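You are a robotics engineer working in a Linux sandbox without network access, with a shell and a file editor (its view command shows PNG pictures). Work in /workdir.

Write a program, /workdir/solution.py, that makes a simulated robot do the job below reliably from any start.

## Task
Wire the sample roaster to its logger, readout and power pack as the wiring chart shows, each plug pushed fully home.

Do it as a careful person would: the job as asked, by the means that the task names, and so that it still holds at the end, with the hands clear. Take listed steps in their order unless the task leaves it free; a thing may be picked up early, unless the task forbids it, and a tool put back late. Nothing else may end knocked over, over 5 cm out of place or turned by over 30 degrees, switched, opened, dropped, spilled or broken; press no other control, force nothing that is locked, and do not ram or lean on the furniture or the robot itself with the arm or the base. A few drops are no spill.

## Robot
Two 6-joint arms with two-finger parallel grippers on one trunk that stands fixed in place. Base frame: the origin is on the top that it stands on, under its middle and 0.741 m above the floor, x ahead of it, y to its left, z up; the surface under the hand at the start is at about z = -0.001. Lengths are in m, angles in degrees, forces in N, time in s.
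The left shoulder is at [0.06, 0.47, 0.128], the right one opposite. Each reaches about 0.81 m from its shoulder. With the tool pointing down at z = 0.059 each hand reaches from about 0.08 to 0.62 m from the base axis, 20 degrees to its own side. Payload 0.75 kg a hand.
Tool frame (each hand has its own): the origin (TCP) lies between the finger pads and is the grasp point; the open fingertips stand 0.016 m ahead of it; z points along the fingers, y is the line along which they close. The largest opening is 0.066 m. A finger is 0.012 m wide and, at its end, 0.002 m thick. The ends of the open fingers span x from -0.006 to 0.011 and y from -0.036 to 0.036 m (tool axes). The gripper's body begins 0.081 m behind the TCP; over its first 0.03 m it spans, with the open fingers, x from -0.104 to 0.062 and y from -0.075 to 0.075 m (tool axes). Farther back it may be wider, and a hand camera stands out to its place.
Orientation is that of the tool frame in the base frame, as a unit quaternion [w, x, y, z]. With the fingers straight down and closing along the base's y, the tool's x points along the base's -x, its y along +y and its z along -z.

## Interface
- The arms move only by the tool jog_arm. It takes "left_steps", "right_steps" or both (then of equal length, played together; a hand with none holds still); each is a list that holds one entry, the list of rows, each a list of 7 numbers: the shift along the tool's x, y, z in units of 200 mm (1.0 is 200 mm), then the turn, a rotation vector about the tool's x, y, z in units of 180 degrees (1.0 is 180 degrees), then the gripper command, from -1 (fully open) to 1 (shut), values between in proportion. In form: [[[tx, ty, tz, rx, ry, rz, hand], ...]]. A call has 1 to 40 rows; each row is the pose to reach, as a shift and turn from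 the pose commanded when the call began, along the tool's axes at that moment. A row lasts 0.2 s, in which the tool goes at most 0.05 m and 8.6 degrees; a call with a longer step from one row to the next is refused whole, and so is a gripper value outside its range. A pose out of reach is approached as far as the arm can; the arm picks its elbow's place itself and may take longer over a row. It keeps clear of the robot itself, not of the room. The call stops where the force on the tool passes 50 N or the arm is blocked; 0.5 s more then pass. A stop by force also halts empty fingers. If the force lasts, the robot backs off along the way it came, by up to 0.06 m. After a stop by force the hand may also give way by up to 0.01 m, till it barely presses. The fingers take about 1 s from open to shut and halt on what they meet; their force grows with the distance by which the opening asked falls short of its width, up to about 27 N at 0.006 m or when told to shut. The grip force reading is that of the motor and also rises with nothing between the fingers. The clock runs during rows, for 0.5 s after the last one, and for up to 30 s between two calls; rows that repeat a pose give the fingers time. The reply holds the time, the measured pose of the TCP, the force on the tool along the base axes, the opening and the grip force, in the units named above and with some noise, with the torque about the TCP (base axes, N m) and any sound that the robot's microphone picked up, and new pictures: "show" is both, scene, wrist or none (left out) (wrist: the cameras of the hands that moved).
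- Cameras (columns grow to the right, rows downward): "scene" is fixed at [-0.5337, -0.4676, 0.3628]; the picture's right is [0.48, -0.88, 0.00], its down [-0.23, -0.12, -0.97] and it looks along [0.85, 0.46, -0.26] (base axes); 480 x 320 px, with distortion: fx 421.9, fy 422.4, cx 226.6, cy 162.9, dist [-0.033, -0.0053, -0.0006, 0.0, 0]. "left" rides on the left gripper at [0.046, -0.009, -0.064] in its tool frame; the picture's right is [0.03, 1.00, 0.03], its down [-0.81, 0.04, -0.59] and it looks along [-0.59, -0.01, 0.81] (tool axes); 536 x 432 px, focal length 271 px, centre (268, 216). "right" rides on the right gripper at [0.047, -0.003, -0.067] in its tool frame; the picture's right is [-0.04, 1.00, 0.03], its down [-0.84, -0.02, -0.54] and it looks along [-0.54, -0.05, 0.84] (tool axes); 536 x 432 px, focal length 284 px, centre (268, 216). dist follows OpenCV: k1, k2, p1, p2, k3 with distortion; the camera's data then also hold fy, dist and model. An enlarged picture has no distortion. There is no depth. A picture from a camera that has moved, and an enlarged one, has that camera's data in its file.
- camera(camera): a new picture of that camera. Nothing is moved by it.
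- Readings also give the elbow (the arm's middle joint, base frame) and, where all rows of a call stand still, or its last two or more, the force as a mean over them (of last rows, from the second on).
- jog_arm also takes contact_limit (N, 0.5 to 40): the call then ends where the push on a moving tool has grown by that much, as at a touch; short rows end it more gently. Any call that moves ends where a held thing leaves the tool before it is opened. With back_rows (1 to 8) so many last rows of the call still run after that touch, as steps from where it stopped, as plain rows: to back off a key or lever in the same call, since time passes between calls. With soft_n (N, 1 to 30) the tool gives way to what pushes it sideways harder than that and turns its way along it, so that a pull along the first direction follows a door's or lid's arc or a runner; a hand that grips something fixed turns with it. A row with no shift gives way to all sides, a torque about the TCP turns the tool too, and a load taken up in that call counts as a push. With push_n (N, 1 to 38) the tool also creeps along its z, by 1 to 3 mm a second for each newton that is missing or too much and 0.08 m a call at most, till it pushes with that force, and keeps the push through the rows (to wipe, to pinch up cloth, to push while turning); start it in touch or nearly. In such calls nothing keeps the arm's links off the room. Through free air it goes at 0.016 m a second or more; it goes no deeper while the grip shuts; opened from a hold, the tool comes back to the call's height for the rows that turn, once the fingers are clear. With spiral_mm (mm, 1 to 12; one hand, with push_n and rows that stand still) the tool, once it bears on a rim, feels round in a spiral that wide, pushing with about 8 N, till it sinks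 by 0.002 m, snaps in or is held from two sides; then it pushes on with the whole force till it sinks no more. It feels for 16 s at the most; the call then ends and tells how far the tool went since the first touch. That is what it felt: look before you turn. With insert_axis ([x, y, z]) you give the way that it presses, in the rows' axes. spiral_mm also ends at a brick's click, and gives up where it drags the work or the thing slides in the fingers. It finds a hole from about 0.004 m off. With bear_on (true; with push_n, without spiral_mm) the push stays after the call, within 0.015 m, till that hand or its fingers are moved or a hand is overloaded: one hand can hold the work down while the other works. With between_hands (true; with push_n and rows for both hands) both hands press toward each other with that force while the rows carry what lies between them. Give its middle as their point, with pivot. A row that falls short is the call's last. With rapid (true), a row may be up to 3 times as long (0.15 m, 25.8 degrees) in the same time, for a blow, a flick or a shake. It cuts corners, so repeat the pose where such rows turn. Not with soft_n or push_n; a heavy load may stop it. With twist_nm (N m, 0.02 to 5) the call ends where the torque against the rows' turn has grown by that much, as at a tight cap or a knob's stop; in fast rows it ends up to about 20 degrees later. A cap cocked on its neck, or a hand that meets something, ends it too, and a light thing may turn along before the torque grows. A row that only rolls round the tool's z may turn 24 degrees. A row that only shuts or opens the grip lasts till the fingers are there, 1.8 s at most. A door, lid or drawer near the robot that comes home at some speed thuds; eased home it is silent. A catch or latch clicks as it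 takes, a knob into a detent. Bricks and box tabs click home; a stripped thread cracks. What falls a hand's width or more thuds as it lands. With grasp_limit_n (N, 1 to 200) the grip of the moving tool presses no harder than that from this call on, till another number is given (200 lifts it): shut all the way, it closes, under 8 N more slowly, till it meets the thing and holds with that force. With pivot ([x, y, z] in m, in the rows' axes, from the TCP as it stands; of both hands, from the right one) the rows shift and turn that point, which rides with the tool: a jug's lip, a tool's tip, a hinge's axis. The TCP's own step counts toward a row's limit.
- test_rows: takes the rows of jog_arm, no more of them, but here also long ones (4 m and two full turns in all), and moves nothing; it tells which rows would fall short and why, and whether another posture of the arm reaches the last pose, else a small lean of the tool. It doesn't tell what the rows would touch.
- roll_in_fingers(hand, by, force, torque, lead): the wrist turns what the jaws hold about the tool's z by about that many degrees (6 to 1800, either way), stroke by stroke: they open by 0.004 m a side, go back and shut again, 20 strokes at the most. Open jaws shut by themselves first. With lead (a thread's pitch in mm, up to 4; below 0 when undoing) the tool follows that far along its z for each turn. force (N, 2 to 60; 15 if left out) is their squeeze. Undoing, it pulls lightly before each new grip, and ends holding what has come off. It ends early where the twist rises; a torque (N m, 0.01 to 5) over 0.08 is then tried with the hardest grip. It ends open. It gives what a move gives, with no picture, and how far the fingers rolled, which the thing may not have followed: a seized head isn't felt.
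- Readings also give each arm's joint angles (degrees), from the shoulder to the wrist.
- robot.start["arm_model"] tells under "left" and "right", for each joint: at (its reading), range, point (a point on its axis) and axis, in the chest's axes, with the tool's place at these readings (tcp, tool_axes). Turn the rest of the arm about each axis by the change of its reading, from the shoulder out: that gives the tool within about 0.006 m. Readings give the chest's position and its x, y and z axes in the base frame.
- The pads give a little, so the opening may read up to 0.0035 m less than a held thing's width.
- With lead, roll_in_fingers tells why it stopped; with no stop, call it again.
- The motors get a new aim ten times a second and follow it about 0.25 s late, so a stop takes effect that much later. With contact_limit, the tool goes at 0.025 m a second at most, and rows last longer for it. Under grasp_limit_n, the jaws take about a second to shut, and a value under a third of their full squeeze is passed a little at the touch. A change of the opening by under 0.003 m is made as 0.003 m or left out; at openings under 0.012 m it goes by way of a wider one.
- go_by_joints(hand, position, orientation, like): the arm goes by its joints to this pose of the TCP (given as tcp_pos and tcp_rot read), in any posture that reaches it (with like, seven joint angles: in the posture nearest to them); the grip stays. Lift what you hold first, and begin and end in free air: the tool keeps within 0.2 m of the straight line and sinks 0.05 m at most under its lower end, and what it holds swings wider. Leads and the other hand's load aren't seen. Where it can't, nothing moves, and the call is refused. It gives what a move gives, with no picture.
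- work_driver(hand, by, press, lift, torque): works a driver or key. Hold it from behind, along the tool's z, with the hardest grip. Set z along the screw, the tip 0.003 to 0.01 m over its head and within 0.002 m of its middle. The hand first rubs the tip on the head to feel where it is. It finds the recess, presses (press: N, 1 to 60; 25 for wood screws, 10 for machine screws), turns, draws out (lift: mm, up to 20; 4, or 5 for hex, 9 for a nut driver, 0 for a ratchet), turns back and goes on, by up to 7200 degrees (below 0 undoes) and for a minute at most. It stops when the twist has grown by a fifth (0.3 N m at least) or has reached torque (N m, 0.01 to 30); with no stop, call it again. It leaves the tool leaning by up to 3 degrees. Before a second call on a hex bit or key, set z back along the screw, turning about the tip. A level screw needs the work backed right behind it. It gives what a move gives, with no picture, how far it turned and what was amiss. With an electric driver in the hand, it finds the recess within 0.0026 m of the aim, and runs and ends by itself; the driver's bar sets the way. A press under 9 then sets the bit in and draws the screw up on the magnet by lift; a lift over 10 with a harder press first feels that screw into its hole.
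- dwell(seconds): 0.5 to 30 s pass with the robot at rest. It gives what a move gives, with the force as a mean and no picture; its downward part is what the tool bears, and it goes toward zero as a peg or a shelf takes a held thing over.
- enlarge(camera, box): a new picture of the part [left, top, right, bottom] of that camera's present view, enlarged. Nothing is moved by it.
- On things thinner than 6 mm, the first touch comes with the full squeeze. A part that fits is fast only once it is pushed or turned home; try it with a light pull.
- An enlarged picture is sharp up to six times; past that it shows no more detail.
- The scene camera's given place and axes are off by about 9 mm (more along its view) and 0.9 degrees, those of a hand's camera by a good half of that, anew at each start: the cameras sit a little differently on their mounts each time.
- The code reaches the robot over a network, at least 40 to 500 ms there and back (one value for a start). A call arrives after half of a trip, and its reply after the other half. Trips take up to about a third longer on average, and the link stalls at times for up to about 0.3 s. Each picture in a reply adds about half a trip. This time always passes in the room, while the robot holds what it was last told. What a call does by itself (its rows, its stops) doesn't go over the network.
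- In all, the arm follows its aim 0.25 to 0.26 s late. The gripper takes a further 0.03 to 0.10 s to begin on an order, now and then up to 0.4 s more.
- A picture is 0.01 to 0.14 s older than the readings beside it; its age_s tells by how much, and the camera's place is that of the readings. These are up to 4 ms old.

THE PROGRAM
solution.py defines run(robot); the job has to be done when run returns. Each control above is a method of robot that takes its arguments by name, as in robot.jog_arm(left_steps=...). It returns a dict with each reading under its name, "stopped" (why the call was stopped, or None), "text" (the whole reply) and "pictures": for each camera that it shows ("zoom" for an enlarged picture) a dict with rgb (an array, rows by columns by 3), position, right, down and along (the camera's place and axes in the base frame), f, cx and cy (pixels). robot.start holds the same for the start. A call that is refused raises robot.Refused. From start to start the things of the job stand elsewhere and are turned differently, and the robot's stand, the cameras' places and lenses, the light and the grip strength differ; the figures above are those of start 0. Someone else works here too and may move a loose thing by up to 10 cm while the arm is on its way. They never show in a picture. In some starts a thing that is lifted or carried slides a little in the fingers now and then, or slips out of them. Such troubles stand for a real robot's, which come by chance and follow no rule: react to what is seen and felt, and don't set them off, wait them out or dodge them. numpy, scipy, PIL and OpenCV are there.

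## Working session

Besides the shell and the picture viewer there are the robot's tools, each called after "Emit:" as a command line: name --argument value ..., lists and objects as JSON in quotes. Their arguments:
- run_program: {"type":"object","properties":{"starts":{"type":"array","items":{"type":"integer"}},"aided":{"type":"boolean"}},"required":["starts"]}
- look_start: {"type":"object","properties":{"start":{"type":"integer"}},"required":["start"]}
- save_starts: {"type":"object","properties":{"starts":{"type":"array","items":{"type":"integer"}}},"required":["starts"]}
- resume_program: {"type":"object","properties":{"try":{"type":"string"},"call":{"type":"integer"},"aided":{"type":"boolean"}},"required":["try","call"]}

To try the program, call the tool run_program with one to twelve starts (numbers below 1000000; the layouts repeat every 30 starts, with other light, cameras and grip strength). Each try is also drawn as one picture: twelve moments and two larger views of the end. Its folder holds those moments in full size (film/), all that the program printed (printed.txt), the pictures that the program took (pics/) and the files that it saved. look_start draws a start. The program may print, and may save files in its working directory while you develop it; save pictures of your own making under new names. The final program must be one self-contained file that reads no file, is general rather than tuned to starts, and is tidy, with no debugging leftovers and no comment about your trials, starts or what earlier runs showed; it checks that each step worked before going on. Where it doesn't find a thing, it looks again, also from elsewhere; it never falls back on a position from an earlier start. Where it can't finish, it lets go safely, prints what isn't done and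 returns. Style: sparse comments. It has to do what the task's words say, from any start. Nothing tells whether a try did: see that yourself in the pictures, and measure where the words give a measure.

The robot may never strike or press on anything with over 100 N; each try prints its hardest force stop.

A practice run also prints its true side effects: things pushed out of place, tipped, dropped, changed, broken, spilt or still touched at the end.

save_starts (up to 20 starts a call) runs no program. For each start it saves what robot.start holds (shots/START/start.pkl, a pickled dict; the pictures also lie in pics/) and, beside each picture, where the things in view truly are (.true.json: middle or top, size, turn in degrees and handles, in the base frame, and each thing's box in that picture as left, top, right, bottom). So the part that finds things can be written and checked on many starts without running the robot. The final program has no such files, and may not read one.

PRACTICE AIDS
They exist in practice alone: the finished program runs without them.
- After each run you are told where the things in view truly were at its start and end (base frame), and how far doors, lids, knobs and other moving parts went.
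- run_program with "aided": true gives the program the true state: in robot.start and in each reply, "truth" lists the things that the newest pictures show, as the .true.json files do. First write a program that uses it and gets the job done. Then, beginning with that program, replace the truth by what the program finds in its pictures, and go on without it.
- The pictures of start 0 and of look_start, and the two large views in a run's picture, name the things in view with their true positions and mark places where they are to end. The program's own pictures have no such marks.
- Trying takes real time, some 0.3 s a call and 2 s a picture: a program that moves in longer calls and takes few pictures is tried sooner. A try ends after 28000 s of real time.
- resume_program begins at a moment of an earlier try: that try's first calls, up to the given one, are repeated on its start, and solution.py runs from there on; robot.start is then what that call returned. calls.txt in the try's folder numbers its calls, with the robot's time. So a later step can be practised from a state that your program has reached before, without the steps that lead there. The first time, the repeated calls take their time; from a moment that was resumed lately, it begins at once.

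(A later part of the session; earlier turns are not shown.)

```bash
cd /workdir && sed -n 1,260p dev/p7_job.py
```

```text
# ---------------------------------------------------------------- planning

STRADDLE = 0.025
# The fingers' ends and the room between them, with a margin; y is in parts of half the opening.
JAWS = np.array([(x, y, FINGERTIP[2] - up) for up in np.arange(0, 0.04, 0.003) for y in np.linspace(-1.35, 1.35, 23)
                 for x in np.arange(-0.004 - 0.44 * up, 0.0105 + 0.26 * up, 0.0015)])
SPOT = patch(-0.03, 0.035, -0.025, 0.025, 0.002)


def grip_pose(lean, shift, reverse=False):
    """The tool in the frame of the plug that it holds."""
    tool = tool_pose((0, 0, 0), 180 * reverse, lean)
    return shifted(tool, [shift, 0, 0.0008] - apply(tool, FINGERTIP))


def roll_in_hand(held):
    return np.arctan2(-held[1, 2], held[1, 1])


class Planner:
    """Chooses the order, the grips and the places."""

    def __init__(self, work, bench):
        self.work, self.bench = work, bench
        self.tried = []

    def sockets(self, colour, filled):
        return [socket for socket in self.work.sockets if socket.colour == colour and socket.filled == filled]

    def tip(self, socket):
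        return np.array([(BODY[0] + PIN_LENGTH[socket.kind]) * self.bench.scale, 0, 0])

    def aim(self, socket, held, place):
        """The tool's pose with the tip of the held plug at that place in the socket's frame."""
        roll = roll_in_hand(held)
        held = rolled(held, -np.pi * np.round(roll / np.pi) if socket.kind == 'usb' else -roll)
        return socket.frame @ pose(place=place - self.tip(socket)) @ inverse(held)

    def can_seat(self, arm, held, socket, margin=0.003, reserve=4):
        far, home = (self.aim(socket, held, [depth, 0, 0]) for depth in (-0.024, PIN_LENGTH[socket.kind] + margin))
        return (abs(home[2, 1]) < 0.3 and -0.1 < home[:3, 2] @ self.work.ahead < 0.75
                and arm.solve(far, reserve) is not None and self.work.admits(arm, home, STRADDLE, 0.001, reserve))

    def seating_grips(self, socket):
        grips = itertools.product(self.work.arms, [grip_pose(lean, -0.003) for lean in range(10, 45, 5)])
        return [(arm, grip) for arm, grip in grips if self.can_seat(arm, inverse(grip), socket)]

    def arm_for(self, socket):
        able = [arm for arm, _ in self.seating_grips(socket)]
        return max(self.work.arms, key=lambda arm: able.count(arm) - norm(arm.points[0] - socket.place))

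    def course(self, plug, socket):
        """Roughly how the plug's lead will run once the plug is in the socket."""
        mates = [other.frame for other in self.bench.loose(plug.colour) if other is not plug]
        seated = [apply(each.frame, [[-0.02, 0, 0], [-0.2, 0, 0]]) for each in self.sockets(plug.colour, True)]
        ends = seated + [apply(frame, [[-0.02, 0, 0], [-0.12, 0, 0]]) for frame in mates + [plug.frame]]
        controls = np.r_[apply(socket.frame, [[-0.02, 0, 0], [-0.2, 0, 0]]), ends[0][::-1]]
        t = np.linspace(0, 1, 40)
        return np.c_[(1 - t) ** 3, 3 * t * (1 - t) ** 2, 3 * t ** 2 * (1 - t), t ** 3] @ controls

    def next_pair(self):
        """The plug nearest to the instruments first, unless its lead would then lie on other loose plugs."""
        pairs = []
        for plug in self.bench.plugs:
            sockets = self.sockets(plug.colour, False)
            if not sockets:
                continue
            x, y, _ = self.work.local(plug.place)
            mates = [self.work.local(other.place)[1] for other in self.bench.loose(plug.colour) if other is not plug]
            socket = sockets[0 if (y > np.mean(mates) if mates else plug.frame[1, 0] > 0) else -1]
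            course = self.course(plug, socket)
            risk = sum(np.exp(-(norm((course - other.place)[:, :2]).min() / 0.04) ** 2)
                       for other in self.bench.plugs if other.colour != plug.colour)
            pairs.append((-x + 0.15 * risk + 0.05 * socket.setbacks, plug, socket))
        if not pairs:
            self.bench.mistakes = []
            raise Trouble('no plug is found for the sockets that are left')
        return min(pairs, key=lambda pair: pair[0])[1:]

    def hindrance(self, tool, opening, colour, own_width):
        """How much of the room that the fingers need is taken up by leads."""
        points = JAWS * [1, opening / 2, 1]
        height = np.interp(self.work.local(tool[:3, 3])[0], [-0.12, -0.06], [0.014, 0.03])
        points = points[apply(tool, points)[:, 2] < self.work.level + height]
        own, others = self.bench.marks_at(apply(tool, points), colour)
        return np.mean(others | own & (np.abs(points[:, 1]) > own_width / 2 + 0.005)) if len(points) else 0.0

    def choose_grip(self, plug, socket, tolerance):
        """The best arm and grip, by preference one that also suits the socket; None if there is none."""
        tried = [choice for colour, place, choice in self.tried
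                 if colour == plug.colour and norm(place - plug.place) < 0.015]
        options, favourite = [], self.arm_for(socket)
        for choice in itertools.product(self.work.arms, (30, 25, 35, 20, 40, 15, 10, 0, -15, -25),
                                        (0, -0.004, 0.003, -0.008, 0.008), (False, True)):
            arm, lean, shift, reverse = choice
            tool = plug.upright() @ grip_pose(lean, shift, reverse)
            hindrance = self.hindrance(tool, STRADDLE, plug.colour, 2 * BODY[1])
            if (hindrance > tolerance or tool[2, 0] < -0.72 or arm.solve(shifted(tool, 0.04 * UP), 3) is None
                    or not self.work.admits(arm, tool, STRADDLE, 0.003)):
                continue
            direct = not reverse and self.can_seat(arm, inverse(tool) @ plug.frame, socket)
            again = sum((arm is other[0]) * (0.2 + 0.2 * (abs(lean - other[1]) < 8)) + 0.2 * (shift == other[2])
                        for other in tried)
            options.append((10 * hindrance + abs(lean - 29) / 80 + abs(shift) * 25 + 0.05 * (arm is not favourite)
                            + (not direct) + 0.2 * reverse + again, choice))
        if not options:
            return None
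        cost, choice = min(options, key=lambda option: option[0])
        log('grip', round(cost, 2), choice[0].name, *choice[1:])
        self.tried.append((plug.colour, plug.place, choice))
        return choice[0], grip_pose(*choice[1:])

    def spot_cost(self, spot, origin, socket):
        """What speaks against leaving the socket's plug there."""
        place = spot[:3, 3]
        x, y, _ = self.work.local(place)
        if x > -0.06 or y > self.work.row[0, 1] or any(
                norm(place - other.place) > max(0.24, norm(origin - other.place) - 0.02)
                for other in self.sockets(socket.colour, True)):
            return np.inf
        return 0.2 * norm(place - socket.place) + 3 * self.bench.clutter(spot, SPOT, socket.colour)

    def within_grasp(self, spot, grips):
        return any(all(self.work.admits(arm, spot @ level_pose(lift * UP, swing) @ grip, STRADDLE, 0.008)
                       for swing, lift in ((20, 0.05), (-20, 0.05), (0, 0))) for arm, grip in grips)

    def resting_pose(self, arm, held, socket):
        """Where to lay the held plug so that it can be taken to its socket: the tool's pose and the plug's."""
        work, now = self.work, arm.tool() @ held
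        square = rolled(held, -roll_in_hand(held))
        square = rolled(square, np.pi * (square[2, 2] > 0))
        tip_over = socket.kind == 'usb' and abs(np.sin(roll_in_hand(held))) > 0.7
        spots, yaw = [], (heading(now[:3, 0]) - work.yaw + 180) % 360 - 180
        for x, y in patch(-0.28, -0.08, -0.24, 0.24, 0.025)[:, :2] + [0, work.local(now[:3, 3])[1]]:
            place = apply(work.fronts, [x, y, work.level + BODY[2] * self.bench.scale])
            for part in (1, 0.6, 0.3, 0):
                spot = level_pose(place, work.yaw + part * yaw)
                cost = self.spot_cost(spot, now[:3, 3], socket) + 0.5 * norm(place - now[:3, 3])
                spots.append((cost + abs(part * yaw) / 4000, spot))
        spots = [spot for cost, spot in sorted(spots, key=lambda entry: entry[0]) if cost < np.inf]
        for grips in (self.seating_grips(socket), [(other, grip_pose(0, 0)) for other in work.arms]):
            for spot, tilt in itertools.product(spots, (0.8, -0.8) if tip_over else (0,)):
                tool = shifted(rolled(spot, tilt), (0.014 if tilt else 0.002) * UP) @ inverse(square)
                if work.admits(arm, tool, STRADDLE, 0.01) and self.within_grasp(spot, grips):
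                    on_the_way = [heading(arm.tool(q)[:3, :3] @ held[:3, 0])
                                  for q in np.linspace(arm.q, arm.solve(tool), 9)]
                    if np.abs(np.unwrap([work.yaw] + on_the_way, period=360) - work.yaw)[-1] < 180:
                        return tool, spot
        raise Trouble(f'there is no free spot for the {socket.colour} plug')

    def towing(self, plug, socket):
        """An arm, where it takes the plug's cord, where it pulls it to and where the plug will be; or None."""
        work, options, holds = self.work, [], {}
        cord = self.bench.trace(plug, 0.2)
        for number, frame in list(enumerate(cord))[1::2]:
            chord = (frame[:3, 3] - plug.place) * [1, 1, 0]
            for swing, length in itertools.product(range(-90, 91, 30), (0.04, 0.06, 0.09, 0.12)):
                pull = length * turn(UP * np.radians(swing)) @ unit(chord)
                spot = level_pose(plug.place + chord + pull - norm(chord) * unit(chord + pull), heading(-chord - pull))
                track = level_pose(frame[:3, 3], heading(pull)), patch(0, length, -0.008, 0.008, 0.002)
                options.append((self.spot_cost(spot, plug.place, socket) + norm(chord) + 0.3 * length
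                                + abs(swing) / 2000 + 0.3 * self.bench.clutter(*track, plug.colour), number, pull, spot))
            holds[number] = []
            for lean, reverse in itertools.product((5, 18, -10, 30, -22), (False, True)):
                tool = frame @ grip_pose(lean, 0, reverse)
                lowest = apply(tool, FINGER[0])[:, 2].min()
                tool = shifted(tool, (work.level - lowest) * UP)
                if self.hindrance(tool, 0.02, plug.colour, 2 * CORD_RADIUS) < 0.003:
                    holds[number] += [(arm, tool) for arm in sorted(work.arms, key=lambda arm: arm is not work.busy)
                                      if all(work.admits(arm, shifted(tool, up * UP), 0.02, 0.004) for up in (0, 0.04))]
        grips = [(arm, grip_pose(lean, 0, reverse)) for arm in work.arms for lean in (0, 25) for reverse in (0, 1)]
        for cost, number, pull, spot in sorted(options, key=lambda option: option[0]):
            for arm, tool in holds[number] if cost < np.inf else []:
                end = shifted(tool, pull + 0.012 * UP)
                if work.admits(arm, end, STRADDLE, 0.008) and self.within_grasp(spot, grips):
                    log('tow', round(cost, 2), number, arm.name, pull.round(3))
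                    return arm, tool, end, spot
        return None

    def raking(self, plug):
        """An arm and where the heels of its fingertips get behind a plug that lies by the instruments; or None."""
        work, heel = self.work, FINGER[0][1]
        top = apply(plug.frame, CORNERS * BODY * self.bench.scale)[:, 2].max()
        arms = sorted(work.arms, key=lambda arm: norm(arm.points[0] - plug.place))
        for beyond, aside, arm, lean in itertools.product(np.arange(0.018, -0.008, -0.002), (0, -20, 20), arms,
                                                          (24, 30, 18)):
            tool = tool_pose((0, 0, 0), work.yaw + aside * arm.side, lean)
            place = np.r_[(plug.place + beyond * work.ahead)[:2], top - (0.007 if beyond > 0.011 else 0.004)]
            tool = shifted(tool, place - apply(tool, heel))
            end = shifted(tool, -(0.05 + max(beyond - 0.01, 0)) * work.ahead)
            if all(work.admits(arm, each, 0.012, 0.002) for each in (tool, shifted(tool, 0.03 * UP), end)):
                log('rake', round(beyond, 3), aside, arm.name, lean)
                return arm, tool, end
        return None


class Mouth:
    """Where a socket's mouth is felt to be, relative to where it was seen along this ray."""

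    FUNNEL = 0.002

    def __init__(self, ray):
        draws = np.random.default_rng(0).normal(size=(3000, 4))
        self.places = 0.0014 * draws[:, 3:] * ray + 0.0006 * draws[:, :3]
        self.weights = np.ones(len(draws))

    def best(self):
        near = norm(self.places[:300, None, 1:] - self.places[:, 1:]) < 0.001
        return np.average(self.places, axis=0, weights=self.weights * near[(near @ self.weights).argmax()])

    def missed(self, tip):
        depth, off = (tip - self.places)[:, 0], norm((tip - self.places)[:, 1:])
        self.weights *= 0.03 + np.exp(-((depth - np.maximum(self.FUNNEL - off, 0)) / 0.0008) ** 2)
        self.weights *= np.interp(off, [0.0008, 0.0016], [0.2, 1])


# ---------------------------------------------------------------- the job

class Wiring:
    def __init__(self, work, bench):
        self.work, self.bench, self.plan = work, bench, Planner(work, bench)
        self.held = None

    def descend(self, arm, tool, opening):
        self.work.travel(arm, shifted(tool, 0.03 * UP), opening)
        arm.run_up(shifted(tool, 0.014 * UP), -0.016 * UP, 1)
        arm.run_up(tool, -0.026 * UP)
        log('  down', (tool[:3, :3].T @ (arm.tool() - tool)[:3, 3] * 1000).round(1))

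    def take(self, plug, arm, grip):
        bench, views = self.bench, []
        for height in (0.04, 0.014):
            hover = shifted(plug.upright() @ grip, height * UP)
            if views:
                arm.opening = STRADDLE
                arm.run_up(hover, -0.024 * UP, 1)
            else:
                self.work.travel(arm, hover, 0.032)
            views.append(arm.look(plug.place, 0.07))
            spread = 0.003, 0.003, 0.0015, 0.1, 0.1, 0.06, 0.003 if len(bench.scales) > 2 else 0.03
            frame, scale, share = fit_plug(views, plug.frame, bench.scale, spread,
                                           either_way(x=0.003) + either_way(roll=np.pi / 2)[:1] + either_way(roll=0.7))
            log('  hover', ((frame - plug.frame)[:3, 3] * 1000).round(1), frame[2, :3].round(2), round(scale, 3), round(share, 2), 'z', round((frame[2, 3] - self.work.level) * 1000, 1))
            keep('hover', views[-1:], plug=frame, scale=scale, first=plug.frame)
            tool = Plug(plug.colour, frame).upright() @ grip
            if share < 0.5 or not self.work.admits(arm, tool, STRADDLE, 0.0001, 0):
                raise Trouble(f'the {plug.colour} plug does not lie as it seemed to')
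            plug.frame = frame
        if share > 0.85:
            bench.scales.append(scale)
        arm.run_up(tool, -0.028 * UP)
        miss = apply(arm.tool(), FINGERTIP) - apply(tool, FINGERTIP)
        log('  miss', (miss @ plug.upright()[:3, :3] * 1000).round(1))
        if norm(miss) > 0.004:
            raise Trouble(f'the fingers do not get down beside the {plug.colour} plug')
        arm.set_fingers(0)
        width = arm.width / bench.scale
        log('  shut', round(width * 1000, 1))
```

```bash
cd /workdir && sed -n 260,500p dev/p7_job.py
```

```text
        log('  shut', round(width * 1000, 1))
        if not 2 * BODY[2] - 0.0035 < width < 2 * BODY[1] + 0.0007:
            raise Trouble(f'the fingers do not hold the {plug.colour} plug alone')
        held = inverse(arm.tool()) @ plug.frame
        held[1, 3] = 0
        self.held = rolled(held, np.pi / 2 * (width < 2 * BODY[2] + 0.0005) - roll_in_hand(held))
        bench.plugs.remove(plug)
        nose = patch(0, 0.035, -0.009, 0.009)
        if bench.clutter(plug.upright(), nose, plug.colour) > 0.02 or self.work.local(apply(frame, nose))[:, 0].max() > 0:
            drawn = shifted(tool, 0.003 * UP - 0.035 * unit(frame[:3, 0] * [1, 1, 0]))
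            if self.work.admits(arm, drawn, arm.width, 0.002, 0):
                arm.go(drawn, step=0.01)

    def see_held(self, arm):
        """Measures how the plug sits in the fingers."""
        if arm.width < 0.008:
            raise Trouble('the plug has slipped out')
        view = arm.look(apply(arm.tool() @ self.held, [0.005, 0, 0]), 0.058)
        frame, _, share = fit_plug([view], view.tool @ self.held, self.bench.scale,
                                   (0.003, 0.0025, 0.0025, 0.06, 0.15, 0.15, 1e-4),
                                   either_way(pitch=0.35, x=0.006, z=0.004, yaw=0.35), 0.004)
        held = inverse(view.tool) @ frame
        log('  held', (held[:3, 3] * 1000).round(1), np.degrees(turn_vector(self.held[:3, :3].T @ held[:3, :3])).round(1), round(share, 2))
        keep('held', [view], plug=frame, scale=self.bench.scale, first=view.tool @ self.held)
        if share < 0.55:
            raise Trouble('the plug does not sit well in the fingers')
        self.held = inverse(view.tool) @ frame
        return view

    def carry(self, arm, goal, back):
        """Turns the plug early on its way, so that the slack of its lead goes away from the instruments."""
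        work, start, ways = self.work, arm.tool(), []
        for height, away in ((0.075, back), (0.085, 0.15), (0.1, -1)):
            first, last = work.raised(arm, start, height, away), work.raised(arm, goal, height, away)
            turned = work.raised(arm, pose(goal[:3, :3], (0.7 * first + 0.3 * last)[:3, 3]), height, away)
            lifted, above = work.raised(arm, start, 0.045, -1), work.raised(arm, goal, height, -1)
            ways += [[lifted, first, *middle, last, above, goal] for middle in ([turned], [])]
        work.take_way(arm, ways, arm.width, 0.025)

    def let_go(self, arm):
        self.held = None
        arm.set_fingers(STRADDLE, 2)
        tool = arm.tool()
        ways = [[self.work.raised(arm, shifted(tool, 0.04 * way), 0, -1)] for way in (unit(UP - tool[:3, 2]), UP)]
        self.work.take_way(arm, ways, STRADDLE, 0.015)

    def lay_down(self, arm, socket):
        tool, spot = self.plan.resting_pose(arm, self.held, socket)
        log('lay down', spot[:3, 3], round(heading(spot[:3, 0])))
        self.carry(arm, tool, 0.07)
        self.bench.plugs.append(Plug(socket.colour, spot))
        self.let_go(arm)

    def tow(self, plug, arm, tool, end, spot):
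        """Draws a plug by its cord out from under other leads."""
        self.descend(arm, tool, 0.02)
        keep('tow', [arm.look(apply(tool, FINGERTIP), 0.07)])
        arm.set_fingers(0)
        log('  cord', round(arm.width * 1000, 1))
        if not 0.001 < arm.width < 0.008:
            raise Trouble(f'the fingers do not hold the {plug.colour} cord alone')
        arm.go(shifted(tool, 0.008 * UP), end, step=0.012)
        plug.frame = spot
        self.let_go(arm)

    def rake(self, plug, arm, tool, end):
        self.descend(arm, tool, 0.012)
        arm.go(end, step=0.008)
        plug.frame = shifted(plug.frame, -0.025 * self.work.ahead)
        arm.go(self.work.raised(arm, end, 0.06, -1), step=0.015)

    def tip_in(self, arm, socket):
        return apply(inverse(socket.frame) @ arm.tool() @ self.held, self.plan.tip(socket))

    def push(self, arm, socket, mouth):
        """Presses the held plug in as long as its pin finds the way. True if it is in."""
        pin, force = PIN_LENGTH[socket.kind] * self.bench.scale, 10
        while force < 42 and not socket.snapped:
            depth, *off = self.tip_in(arm, socket) - mouth
            entered = depth > Mouth.FUNNEL + 0.0013
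            if not entered and (force > 18 or norm(off) > 0.002 or force > 10 and depth < 0.001):
                return False
            socket.snapped = arm.press(force * socket.frame[:3, 0], apply(self.held, self.plan.tip(socket)),
                                       np.clip(pin - depth, 0.001, 0.004) if entered else 0.002)
            log('    press', force, (self.tip_in(arm, socket) * 1000).round(1), '*' * socket.snapped)
            progress = self.tip_in(arm, socket)[0] - mouth[0] - depth
            force += 7.5 * (progress < 0.0025)
            if depth + progress > pin + 0.002:
                break
        if not socket.snapped:
            self.see_held(arm)
        return socket.snapped or self.tip_in(arm, socket)[0] > Mouth.FUNNEL + 0.002

    def insert(self, arm, socket):
        ready, run = np.array([-0.022, 0, -0.002]), 0.016 * socket.frame[:3, 0]
        socket.snapped = False
        self.carry(arm, self.plan.aim(socket, self.held, ready), 0.1)
        for _ in range(2):
            view = self.see_held(arm)
            sight = socket.sight(view)
            log('  sight', None if sight is None else (apply(inverse(socket.frame), sight) * 1000).round(2))
            if sight is not None:
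                socket.frame[:3, 3] = sight
            if not self.plan.can_seat(arm, self.held, socket, 0, 0):
                raise Trouble('the plug has slid too far in the fingers')
            mouth = Mouth(-unit(apply(inverse(socket.frame), view.place)))
            arm.run_up(self.plan.aim(socket, self.held, [-0.007, 0, 0]), run, 1)
            for _ in range(4):
                best = mouth.best()
                for depth, trust in ((-0.004, 0.6), (0.0012, 0)):
                    arm.run_up(self.plan.aim(socket, self.held, best + [depth, 0, 0]), run, trust)
                    log('    advance' if depth > 0 else '    before', (self.tip_in(arm, socket) * 1000).round(1), 'for', *(best * 1000).round(1))
                if self.push(arm, socket, best):
                    socket.filled = True
                    return
                mouth.missed(self.tip_in(arm, socket))
            arm.go(self.plan.aim(socket, self.held, ready), step=0.006)
        raise Trouble(f'the {socket.colour} plug does not go in')

    def seated_gap(self, arm, socket):
        """How far the socket's plug stands off its front, or None if no plug is seen there."""
        scale, view = self.bench.scale, arm.look(apply(socket.frame, [-0.016, 0, 0]), 0.06)
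        home = socket.frame @ pose(place=[-BODY[0] * scale, 0, 0])
        variants = [(x, 0, 0, roll, 0, 0) for roll in (0, np.pi / 2, 0.8, -0.8) for x in (0, -0.003, -0.007)]
        frame, _, share = fit_plug([view], home, scale, (0.003, 0.001, 1e-4, 0.15, 0.02, 0.02, 0.005), variants[1:], 0.003)
        gap = -apply(inverse(home), frame[:3, 3])[0]
        log('  gap', socket.colour, round(gap * 1000, 1), round(share, 2))
        keep('seated', [view], plug=frame, scale=scale)
        return gap if share > 0.5 else None

    def shove(self, socket, gap):
        """Pushes a plug that stands proud home by its back, with the fingers shut on its strain relief."""
        arm = self.plan.arm_for(socket)
        back = socket.frame @ pose(place=[-2 * BODY[0] * self.bench.scale - gap, 0, -0.0035])
        tools = [tool for tool in (back @ grip_pose(lean, -0.0075) for lean in (32, 26, 38, 20, 14, 8))
                 if all(arm.solve(shifted(tool, up * UP), 1) is not None for up in (0, 0.05))]
        if not tools:
            raise Trouble(f'no hand can push the {socket.colour} plug home')
        self.descend(arm, tools[0], 0.016)
        arm.set_fingers(0)
        log('  shove', round(arm.width * 1000, 1))
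        for force in (12, 20, 27, 33, 39):
            snapped = arm.press(force * socket.frame[:3, 0], FINGER[0][0], 0.003)
            log('    shove', force, (apply(inverse(back) @ arm.tool(), FINGER[0][0]) * 1000).round(1), snapped)
            if snapped:
                socket.snapped = True
                break
        self.let_go(arm)

    def make_sure(self, arm, socket):
        """Checks that the socket's plug is home, and pushes it there if it stands proud."""
        for count in range(3):
            gap = self.seated_gap(arm, socket)
            if gap is None or gap > (0.0025 if socket.snapped else 0.0005):
                top = self.bench.look_down(socket.place - 0.02 * self.work.ahead, arm)
                gap = self.seated_gap(top.view.arm, socket) if top else gap
            socket.filled = gap is not None
            socket.home = socket.filled and gap < (0.002 if socket.snapped else 0.001 if count else -1)
            if socket.home or not socket.filled or count == 2:
                return
            self.shove(socket, gap)
            arm = self.work.busy

    def serve(self, plug, socket):
        """One go at getting this plug into this socket, or at least to a better place."""
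        plan = self.plan
        plug = self.bench.inspect(plug, plan.arm_for(socket), (0, -25, 25)[socket.setbacks % 3])
        choice = plan.choose_grip(plug, socket, 0.006)
        if choice is None:
            rake = self.work.local(plug.place)[0] > -0.05 and socket.setbacks % 2 == 0 and plan.raking(plug)
            if rake:
                return self.rake(plug, *rake)
            tow = plan.towing(plug, socket)
            if tow:
                return self.tow(plug, *tow)
            choice = plan.choose_grip(plug, socket, 0.02 * socket.setbacks)
            if choice is None:
                raise Trouble(f'no hand can get at the {plug.colour} plug')
        arm, grip = choice
        self.take(plug, arm, grip)
        if grip[0, 0] > 0 or not plan.can_seat(arm, self.held, socket, 0.0005, 1):
            return self.lay_down(arm, socket)
        self.insert(arm, socket)
        self.let_go(arm)
        self.make_sure(arm, socket)

    def recover(self, socket):
        arm = self.work.busy
        if arm is None:
            return
        try:
            if self.held is not None:
                self.bench.lost_at[socket.colour] = arm.tool()[:3, 3]
                if arm.width > 0.002:
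                    arm.go(self.work.raised(arm, arm.tool(), 0, 0.06), step=0.008)
                    return self.lay_down(arm, socket)
        except Trouble as trouble:
            log('!! recover', trouble)
        try:
            if self.held is not None or self.work.local(arm.tool()[:3, 3])[2] < 0.07:
                self.let_go(arm)
        except Trouble as trouble:
            log('!! recover', trouble)

    def wire(self):
        sockets = self.work.sockets
        for _ in range(26):
            if all(socket.filled for socket in sockets):
                break
            socket = None
            try:
                wanted = {colour: len(self.plan.sockets(colour, False)) for colour in COLOURS}
                self.bench.search(wanted, 4 if any(wanted[plug.colour] for plug in self.bench.plugs) else 40)
                plug, socket = self.plan.next_pair()
                log('== next', plug.colour, sockets.index(socket))
                self.serve(plug, socket)
            except Trouble as trouble:
                log('!! trouble', trouble)
                if socket:
                    socket.setbacks += 1
                self.recover(socket)
        log('RESULT', ''.join('+' if s.home else '?' if s.filled else '-' for s in sockets))
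        for socket in sockets:
            if socket.filled:
                top = self.bench.look_down(socket.place - 0.02 * self.work.ahead, self.plan.arm_for(socket))
                if top: self.seated_gap(top.view.arm, socket)
                else: log('no view')
        self.work.retire()


def run(robot):
    work, views = survey([Arm(robot, name) for name in ('left', 'right')])
    Wiring(work, Bench(work, views)).wire()
```

```bash
cd /workdir && cat dev/p3_panel.py dev/p4_plugs.py
```

```text
# ---------------------------------------------------------------- sockets and chart

COLOURS = ('red', 'yellow', 'green', 'blue', 'white')
# Width and height of the dark mouth of each kind of socket.
MOUTHS = {'jack': (0.0048, 0.0048), 'barrel': (0.0068, 0.0068), 'usb': (0.0135, 0.006)}


def plane_grid(frame, left, right, top, bottom, step):
    y, z = np.meshgrid(np.arange(left, right, -step), np.arange(top, bottom, -step))
    return apply(frame, np.dstack([np.zeros_like(y), y, z]))


def mosaic(views, grid):
    """The plane of a grid as the nearest and squarest views show it, and where any of them does."""
    normal = unit(np.cross(grid[0, 1] - grid[0, 0], grid[1, 0] - grid[0, 0]))
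    total, weights = np.zeros(grid.shape), np.zeros(grid.shape[:2])
    for view in views:
        pixels, arrow = view.project(grid), grid - view.place
        free = cv2.erode(view.clear(0.003), disc(2), borderValue=0)
        weight = sample(free, pixels) * (np.abs(arrow @ normal) / norm(arrow) ** 2) ** 8
        total += sample(view.rgb, pixels) * weight[..., None]
        weights += weight
    return (total / np.maximum(weights, 1e-30)[..., None]).astype(np.float32), weights > 0


def colour_classes(rgb):
    """Index into COLOURS for white-balanced colours."""
    hue, saturation, _ = cv2.split(cv2.cvtColor(np.float32(rgb), cv2.COLOR_RGB2HSV))
    return np.where(saturation < 0.3, 4, np.digitize(hue, [22, 75, 180, 290]) % 4)


def word_image(ink, low, high):
    """The letters between low and high pixels tall, cut out and brought to one size."""
    marks = (ink > np.mean(np.percentile(ink, [30, 97]))).astype(np.uint8)
    boxes = [(x, y, x + w, y + h) for x, y, w, h, area in cv2.connectedComponentsWithStats(marks)[2][1:]
             if low < h < high and area > 0.2 * w * h and w > 0.12 * h and 0 < x and x + w < ink.shape[1]]
    if not boxes:
        return None
    boxes = np.array(boxes)
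    top, bottom = np.median(boxes[:, [1, 3]], axis=0).astype(int)
    word = cv2.resize(ink[top:bottom, boxes[:, 0].min():boxes[:, 2].max()], (72, 24), interpolation=cv2.INTER_AREA)
    word = cv2.GaussianBlur(word, (0, 0), 1.2).ravel()
    return unit(word - word.mean())


def mouth_template(kind, step):
    y, z = np.meshgrid(*(np.arange(-n, n + 1) * step for n in (round(0.009 / step), round(0.0062 / step))))
    wide, high = np.array(MOUTHS[kind]) / 2
    outside = np.maximum(np.abs(y) - wide, np.abs(z) - high) if kind == 'usb' else np.hypot(y, z) - wide
    return np.tanh(outside / 0.0005).astype(np.float32)


class Socket:
    """frame: the middle of the mouth, with x going in."""

    STEP = 0.0002
    LABEL_HEIGHT = 0.0173

    def __init__(self, frame, kind):
        self.frame, self.kind = frame, kind
        self.label = self.word = self.colour = None
        self.filled = self.snapped = self.home = False
        self.setbacks = 0

    @property
    def place(self):
        return self.frame[:3, 3]

    def window(self, height, rows, columns):
        z, y = (np.mgrid[:rows, :columns] - np.reshape([rows - 1, columns - 1], (2, 1, 1)) / 2) * -self.STEP
        return apply(self.frame, np.dstack([np.zeros_like(y), y, z + height]))

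    def locate(self, view, template, height, least):
        """The socket's place in its plane, judged by a pattern so high above it; None if that is hidden."""
        reach = 25
        pixels = view.project(self.window(height, *np.add(template.shape, 2 * reach)))
        match = cv2.matchTemplate(sample(view.rgb, pixels).mean(2, dtype=np.float32), template, cv2.TM_CCOEFF_NORMED)
        free = cv2.matchTemplate(np.float32(sample(view.clear(0.0005), pixels)), np.ones_like(template), cv2.TM_CCORR)
        self.match = match.max()
        if match.max() < least or free.flat[match.argmax()] < 0.9 * template.size:
            return None
        z, y = reach - np.array(ndimage.center_of_mass(np.maximum(match - match.max() + 0.05, 0)))
        return apply(self.frame, [0, y * self.STEP, z * self.STEP])

    def sight(self, view):
        return self.locate(view, mouth_template(self.kind, self.STEP), 0, 0.8)

    def sight_by_label(self, view):
        return self.locate(view, self.label[4:-4, 20:-20], self.LABEL_HEIGHT, 0.6)


def find_sockets(views, fronts):
    step = 0.0005
    grid = plane_grid(fronts, 0.6, -0.6, 0.065, 0.0, step)
    grey = mosaic(views, grid)[0].mean(2)
    hits = []
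    for kind in MOUTHS:
        template = mouth_template(kind, step)
        match = cv2.matchTemplate(grey, template, cv2.TM_CCOEFF_NORMED)
        for row, column in np.argwhere((match > 0.75) & (match == ndimage.maximum_filter(match, 21))):
            hits.append((match[row, column], kind, grid[row + len(template) // 2, column + template.shape[1] // 2]))
    sockets = []
    for _, kind, place in sorted(hits, key=lambda hit: -hit[0]):
        if any(norm(place - other.place) < 0.025 for other in sockets):
            continue
        socket = Socket(pose(fronts[:3, :3], place), kind)
        sights = [(view.place, socket.sight(view)) for view in views if norm(view.place - place) < 0.3]
        sights = np.array([sight for sight in sights if sight[1] is not None])
        if len(sights) >= 2:
            socket.frame[:3, 3] = meet(sights[:, 0], unit(sights[:, 1] - sights[:, 0]))
            label, seen = mosaic(views, socket.window(Socket.LABEL_HEIGHT, 83, 220))
            label = socket.label = label.mean(2)
            ground = np.median(np.r_[label[:, :6], label[:, -6:]])
            socket.word = word_image(label if label.mean() > ground else -label, 33, 81)
            if seen.mean() > 0.97 and socket.word is not None:
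                sockets.append(socket)
    level = np.median([socket.place[2] for socket in sockets] or [0])
    return sorted((socket for socket in sockets if abs(socket.place[2] - level) < 0.005),
                  key=lambda socket: -socket.place @ fronts[:3, 1])


def read_chart(views, chart):
    """One (colour, left word, right word) for each line of the chart."""
    step = 0.0005
    grid = plane_grid(chart, 0.28, -0.28, 0.22, -0.18, step)
    sheet = np.zeros(grid.shape, np.float32)
    best = np.zeros(grid.shape[:2])
    for view in views:
        part, seen = mosaic([view], grid)
        paper = cv2.resize(cv2.morphologyEx(cv2.blur(part, (5, 5))[::4, ::4], cv2.MORPH_CLOSE, disc(9)), part.shape[1::-1])
        arrow = grid - view.place
        merit = cv2.erode(seen.astype(np.uint8), disc(5)) * np.abs(arrow @ chart[:3, 0]) / norm(arrow) ** 2
        sheet[merit > best] = (part / np.maximum(paper, 1))[merit > best]
        best = np.maximum(best, merit)
    # A line is drawn as two blocks of the lead's colour with a bar between them.
    marked = ((sheet.min(2) < 0.82) & (best > 0)).astype(np.uint8)
    bars = cv2.morphologyEx(marked, cv2.MORPH_OPEN, np.ones((7, 61), np.uint8))
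    bars |= cv2.morphologyEx(marked, cv2.MORPH_OPEN, np.ones((21, 21), np.uint8))
    _, labels, boxes, _ = cv2.connectedComponentsWithStats(bars)
    lines = []
    for number, (x, y, w, h, _) in enumerate(boxes):
        if 0.09 < w * step < 0.2 and 0.01 < h * step < 0.025 and x > 0.9 * w:
            colour = COLOURS[colour_classes(np.median(sheet[labels == number], axis=0)[None, None])[0, 0]]
            ink = 1 - sheet[max(y - h // 2, 0):y + h + h // 2].mean(2)
            words = [word_image(ink[:, a:b], 0.9 * h, 1.9 * h)
                     for a, b in ((x - int(0.85 * w), x - 8), (x + w + 8, x + int(1.85 * w)))]
            if all(word is not None for word in words):
                lines.append((colour, *words))
    read_chart.sheet = sheet, bars
    return lines


def assign(lines, sockets):
    """Gives each socket its lead's colour by matching the chart's words with the sockets' labels."""
    if sorted(line[0] for line in lines) != sorted(COLOURS):
        raise Trouble('the wiring chart could not be read')
    if len(sockets) < 2 * len(lines):
        raise Trouble('not all of the sockets were found')
    likeness = np.array([[word @ socket.word for socket in sockets] for line in lines for word in line[1:]])
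    words, chosen = linear_sum_assignment(-likeness)
    log('assign', likeness[words, chosen].round(2), chosen)
    ends = [sockets[k] for k in chosen]
    if likeness[words, chosen].min() < 0.6 or any(a.kind != b.kind for a, b in zip(ends[::2], ends[1::2])):
        raise Trouble('the chart and the labels do not match')
    for k, socket in enumerate(ends):
        socket.colour = lines[k // 2][0]
    assign.likeness = likeness
    return [socket for socket in sockets if socket in ends]


# ---------------------------------------------------------------- plugs and leads

# A plug's frame lies in the middle of its body, with x toward the tip.
BODY = np.array([0.01416, 0.008, 0.00616])
ROUNDING = 0.0016
PIN_LENGTH = {'jack': 0.013, 'barrel': 0.009, 'usb': 0.009}
CORNERS = np.array(list(itertools.product((-1, 1), repeat=3)), float)
RELIEF = np.array([[-0.014, 0.0035], [-0.024, 0.0025]])


def outline(view, frame, scale):
    """Points on the plug's skeleton (its frame) that make up its silhouette, their radii and outward normals."""
    corners = CORNERS * (BODY - ROUNDING)
    pixels = view.project(apply(frame, corners * scale))
    hull = cv2.convexHull(pixels.astype(np.float32), returnPoints=False).ravel()
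    per_metre = scale * view.f / ((frame[:3, 3] - view.place) @ view.pose[:3, 2])
    root, end = view.project(apply(frame, np.outer(RELIEF[:, 0], [scale, 0, 0])))
    back = unit(end - root)
    across = np.array([-back[1], back[0]])
    result = []
    for a, b in zip(hull, np.roll(hull, -1)):
        along = unit(pixels[b] - pixels[a])
        normal = np.array([along[1], -along[0]])
        normal *= np.sign(normal @ (pixels[a] - pixels.mean(0)))
        for part in np.linspace(0.02, 0.98, 2 + int(norm(pixels[b] - pixels[a]) / per_metre / 0.0009)):
            off = pixels[a] + part * (pixels[b] - pixels[a]) + normal * ROUNDING * per_metre - root
            if abs(off @ across) > 0.0043 * per_metre or off @ back < -0.002 * per_metre:
                result.append((*(corners[a] + part * (corners[b] - corners[a])), ROUNDING, *normal))
    for part, side in itertools.product(np.linspace(0.1, 0.95, 8), (1, -1)):
        x, radius = RELIEF[0] + part * (RELIEF[1] - RELIEF[0])
        place = root + part * (end - root) + side * across * radius * per_metre
        if cv2.pointPolygonTest(pixels[hull].astype(np.float32), tuple(place), True) < -0.002 * per_metre:
            result.append((x, 0, 0, radius, *(side * across)))
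    result = np.array(result)
    return result[:, :3], result[:, 3], result[:, 4:], per_metre


def outline_pixels(view, frame, scale, points, radii, normals):
    places = apply(frame, points * scale)
    return view.project(places) + normals * (radii * scale * view.f / ((places - view.place) @ view.pose[:3, 2]))[:, None]


def plug_likeness(view, frame, scale, free):
    """For each pixel, how much more its colour is found within the expected silhouette than round it."""
    *edge, per_metre = outline(view, frame, scale)
    body = np.zeros(free.shape, np.uint8)
    cv2.fillConvexPoly(body, cv2.convexHull(outline_pixels(view, frame, scale, *edge).astype(np.int32)), 1)
    depth = (cv2.distanceTransform(body, cv2.DIST_L2, 3) - cv2.distanceTransform(1 - body, cv2.DIST_L2, 3)) / per_metre
    red, green, blue = cv2.split(np.log(cv2.GaussianBlur(view.rgb, (0, 0), 0.7) + np.float32(12)))
    bins = [np.clip(value, 0, 47).astype(int) for value in
            (24 + (red - green) * 13, 24 + (blue - green) * 10, (np.maximum(green, np.maximum(red, blue)) - 2.6) * 15)]
    inside, outside = np.zeros((2, 48, 48, 48))
    for counts, region in ((inside, (depth > 0.0008) & (free > 0)), (outside, (depth < -0.001) & (depth > -0.012))):
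        np.add.at(counts, tuple(value[region] for value in bins), 1 / max(region.sum(), 1))
    inside, outside = ndimage.gaussian_filter(inside, (1, 1, 1.8)), ndimage.gaussian_filter(outside, 0.6)
    return (inside / (inside + outside + 2e-6))[tuple(bins)].astype(np.float32)


def find_edges(view, likeness, free, frame, scale, reach):
    """Where the silhouette truly runs, within reach of where the frame puts it."""
    points, radii, normals, per_metre = outline(view, frame, scale)
    pixels = outline_pixels(view, frame, scale, points, radii, normals)
    step = 0.0001
    across = np.arange(-reach - 0.0012, reach + 0.00125, step) * per_metre
    grid = pixels[:, None] + normals[:, None] * across[:, None]
    strips = [grid + normals[:, None, ::-1] * [1, -1] * shift * per_metre for shift in np.linspace(-4e-4, 4e-4, 5)]
    colour, like = (np.mean([sample(image, strip) for strip in strips], axis=0) for image in (view.rgb, likeness))
    contrast = norm(ndimage.gaussian_filter1d(colour, max(1.2, 0.8 / per_metre / step), axis=1, order=1))
    like = ndimage.uniform_filter1d(like, 9, axis=1)
    fall = np.maximum(np.roll(like, 6, 1) - np.roll(like, -6, 1), 0)
    score = (contrast / (contrast.max(1, keepdims=True) + 0.5) * (fall + 0.1))[:, 12:-12]
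    best, each = score.argmax(1), np.arange(len(points))
    peak = np.maximum(score - 0.7 * score.max(1, keepdims=True), 1e-9) * (np.abs(np.arange(score.shape[1]) - best[:, None]) < 4)
    found = pixels + normals * (peak @ across[12:-12] / peak.sum(1))[:, None]
    visible = sample(free, (pixels - normals * 0.0012 * per_metre)[None])[0] > 0
    # An edge with one strong hue on both sides lies between two faces of the plug.
    within, beyond = (np.diff(np.log(colour[each, best + 12 + shift] + 12)) for shift in (-8, 10))
    inner = (norm(within) > 0.6) & (norm(beyond) > 0.85 * norm(within)) & ((unit(within) * unit(beyond)).sum(1) > 0.97)
    strength = score[each, best] * np.where(inner, 0.1, 1)
    return points[visible], radii[visible], normals[visible], found[visible], strength[visible], per_metre


def fit_outline(views, frame, variant, scale, spread, reach):
    frees = [view.clear(0) for view in views]

    def model(values):
        change = values * spread
        return frame @ pose(turn(change[3:6]), change[:3]) @ variant, scale + change[6]

    def misses(values):
        trial = model(values)
        return np.concatenate([((outline_pixels(view, *trial, *edge[:3]) - edge[3]) * edge[2]).sum(1) / edge[5]
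                               for view, edge in zip(views, edges)])

    values = np.zeros(7)
    for count, part in enumerate((1, 1, 0.6, 0.4, 0.2, 0.1)):
        if count % 2 == 0:
            likes = [plug_likeness(view, *model(values), free) for view, free in zip(views, frees)]
        within = max(reach * part, 0.0008)
        edges = [find_edges(*each, *model(values), within) for each in zip(views, likes, frees)]
        strength = np.concatenate([edge[4] for edge in edges])
        if len(strength) < 15:
            return frame, scale, 0.0
        miss, change = misses(values), np.zeros(7)
        slope = np.array([(misses(values + 1e-3 * axis) - miss) / 1e-3 for axis in np.eye(7)]).T
        for tolerance in within * np.array([1, 0.6, 0.4, 0.3, 0.3, 0.3]):
            weight = np.minimum(strength, 0.5) / (1 + ((miss + slope @ change) / tolerance) ** 2) / (0.4 * within) ** 2
            change = -np.linalg.solve(slope.T * weight @ slope + np.eye(7), slope.T @ (weight * miss) + values)
        values = values + change
    return (*model(values), float(np.mean((np.abs(misses(values)) < 0.0004) & (strength > 0.12))))


def fit_plug(views, frame, scale, spread, variants, reach=0.005):
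    """Fits the plug's silhouette. Returns its frame, its scale and the share of the silhouette that fits.

    spread: how far shift, turn and scale may be off. variants: other shifts and turns to begin from.
    """
    best = frame, scale, -1
    for variant in [np.zeros(6), *variants]:
        fit = fit_outline(views, frame, pose(turn(variant[3:]), variant[:3]), scale, np.array(spread), reach)
        if fit[2] > best[2] + 0.06:
            best = fit
        if best[2] > 0.88:
            break
    return best


def either_way(**amounts):
    """Variants for fit_plug that differ from its frame in one respect each."""
    axes = dict(zip(('x', 'y', 'z', 'roll', 'pitch', 'yaw'), np.eye(6)))
    return [sign * amount * axes[name] for name, amount in amounts.items() for sign in (1, -1)]


class Top:
    """The bench as one view shows it, from above: a millimetre a cell, rows along x and columns along y."""

    def __init__(self, view, level, white, fronts):
        self.view, self.level = view, level
        self.corner = np.r_[np.round(view.place[:2] - 0.3, 3), level]
        self.places = self.corner + np.dstack([*np.mgrid[:600, :600], np.zeros((600, 600))]) / 1000
        pixels, arrow = view.project(self.places), self.places - view.place
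        free = cv2.erode(view.clear(), disc(2), borderValue=0)
        in_view = np.uint8((sample(free, pixels) > 0) & (-arrow[..., 2] > 0.55 * norm(arrow)))
        self.room = cv2.distanceTransform(np.pad(in_view, 1), cv2.DIST_L2, 3)[1:-1, 1:-1] / 1000
        self.bench = (apply(inverse(fronts), self.places)[..., 0] < -0.002) & (norm(self.places[..., :2]) > MAST_FOOT)
        self.seen = (in_view > 0) & self.bench
        rgb = sample(cv2.GaussianBlur(view.rgb, (0, 0), 0.6), pixels) * self.seen[..., None].astype(np.float32)
        fill = cv2.blur(rgb, (61, 61)) / (cv2.blur(np.float32(self.seen), (61, 61)) + 1e-4)[..., None]
        ground = cv2.medianBlur(np.where(self.seen[..., None], rgb, fill).astype(np.uint8), 55)
        red, green, blue = cv2.split(np.log((rgb + 15) / (ground + np.float32(15))))
        hue, saturation, value = cv2.split(cv2.cvtColor(np.float32(rgb / white), cv2.COLOR_RGB2HSV))
        glare = (rgb[..., :2].min(2) > 240) & (green > 0.1)
        self.leads = dict(zip(COLOURS, self.seen & (value > 35) & np.array([
            ((hue < 18) | (hue > 335)) & (saturation > 0.37) & (red - green > 0.23),
            (hue > 30) & (hue < 74) & ((saturation > 0.45) | (saturation > 0.3) & (green - blue > 0.15))
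            & (green + 0.4 * np.maximum(green - blue - 0.3, 0) > 0.22) | glare & (blue < 0.33) & (rgb[..., 2] < 200),
            (hue > 85) & (hue < 175) & (saturation > 0.26) & (green - red > 0.25),
            (hue > 195) & (hue < 260) & (saturation > 0.36) & (blue - red > 0.4),
            (saturation < 0.3) & ((green > 0.22) | glare) & (blue > 0.33)])))

    def shows(self, places, margin):
        cells = np.clip(np.round((places - self.corner)[..., :2] * 1000).astype(int), 0, 599)
        return self.room[cells[..., 0], cells[..., 1]] > margin

    def plugs(self, colour):
        """Rough frames of the plugs of this colour, each with how well its shape agrees."""
        mask = self.leads[colour].astype(np.uint8)
        others = np.any([self.leads[other] for other in COLOURS if other != colour], axis=0).astype(np.uint8)
        mask |= cv2.morphologyEx(mask, cv2.MORPH_CLOSE, disc(4)) & cv2.dilate(others, disc(1))
        thick = cv2.morphologyEx(cv2.morphologyEx(mask, cv2.MORPH_CLOSE, disc(1)), cv2.MORPH_OPEN, disc(4))
        bulky = cv2.dilate(cv2.erode(mask, disc(14)), disc(18))
        signed = np.pad(np.float32(2.0 * mask - 1) * self.seen, 50)
        found = []
        for column, row in cv2.connectedComponentsWithStats(thick)[3][1:].astype(int):
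            middle, trials = self.places[row, column], []
            for yaw in range(0, 360, 8):
                frame, shape = level_pose(middle, yaw), np.zeros((81, 81), np.uint8)
                for part in (CORNERS * (BODY - 0.0005), CORNERS * [0.008, 0.0018, 0.001] - [0.021, 0, 0]):
                    cells = (self.view.onto(self.view.project(apply(frame, part)), middle, UP) - middle) * 1000 + 40
                    cv2.fillConvexPoly(shape, cv2.convexHull(np.round(cells[:, 1::-1]).astype(np.int32)), 1)
                template = np.float32(1.5 * shape - 0.5 * cv2.dilate(shape, disc(4)))
                match = cv2.matchTemplate(signed[row:row + 101, column:column + 101], template, cv2.TM_CCORR)
                shift = np.array(np.unravel_index(match.argmax(), match.shape)) - 10
                trials.append((match.max() / np.abs(template).sum(), yaw, *shift))
            score, yaw, x, y = max(trials)
            if score > 0.45 and not bulky[row, column]:
                found.append((score, level_pose(middle + [x / 1000, y / 1000, 0], yaw)))
        return found


def paper_colour(views, chart):
    """The colour that white has in these views."""
    sheet, seen = mosaic(views, plane_grid(chart, 0.1, -0.1, 0.07, -0.07, 0.002))
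    colours = sheet[seen & (sheet.max(2) < 252)]
    if len(colours) < 100:
        return np.ones(3)
    colours = colours[colours.min(1) >= np.median(colours.min(1))]
    return np.median(colours / colours.mean(1, keepdims=True), axis=0)
```

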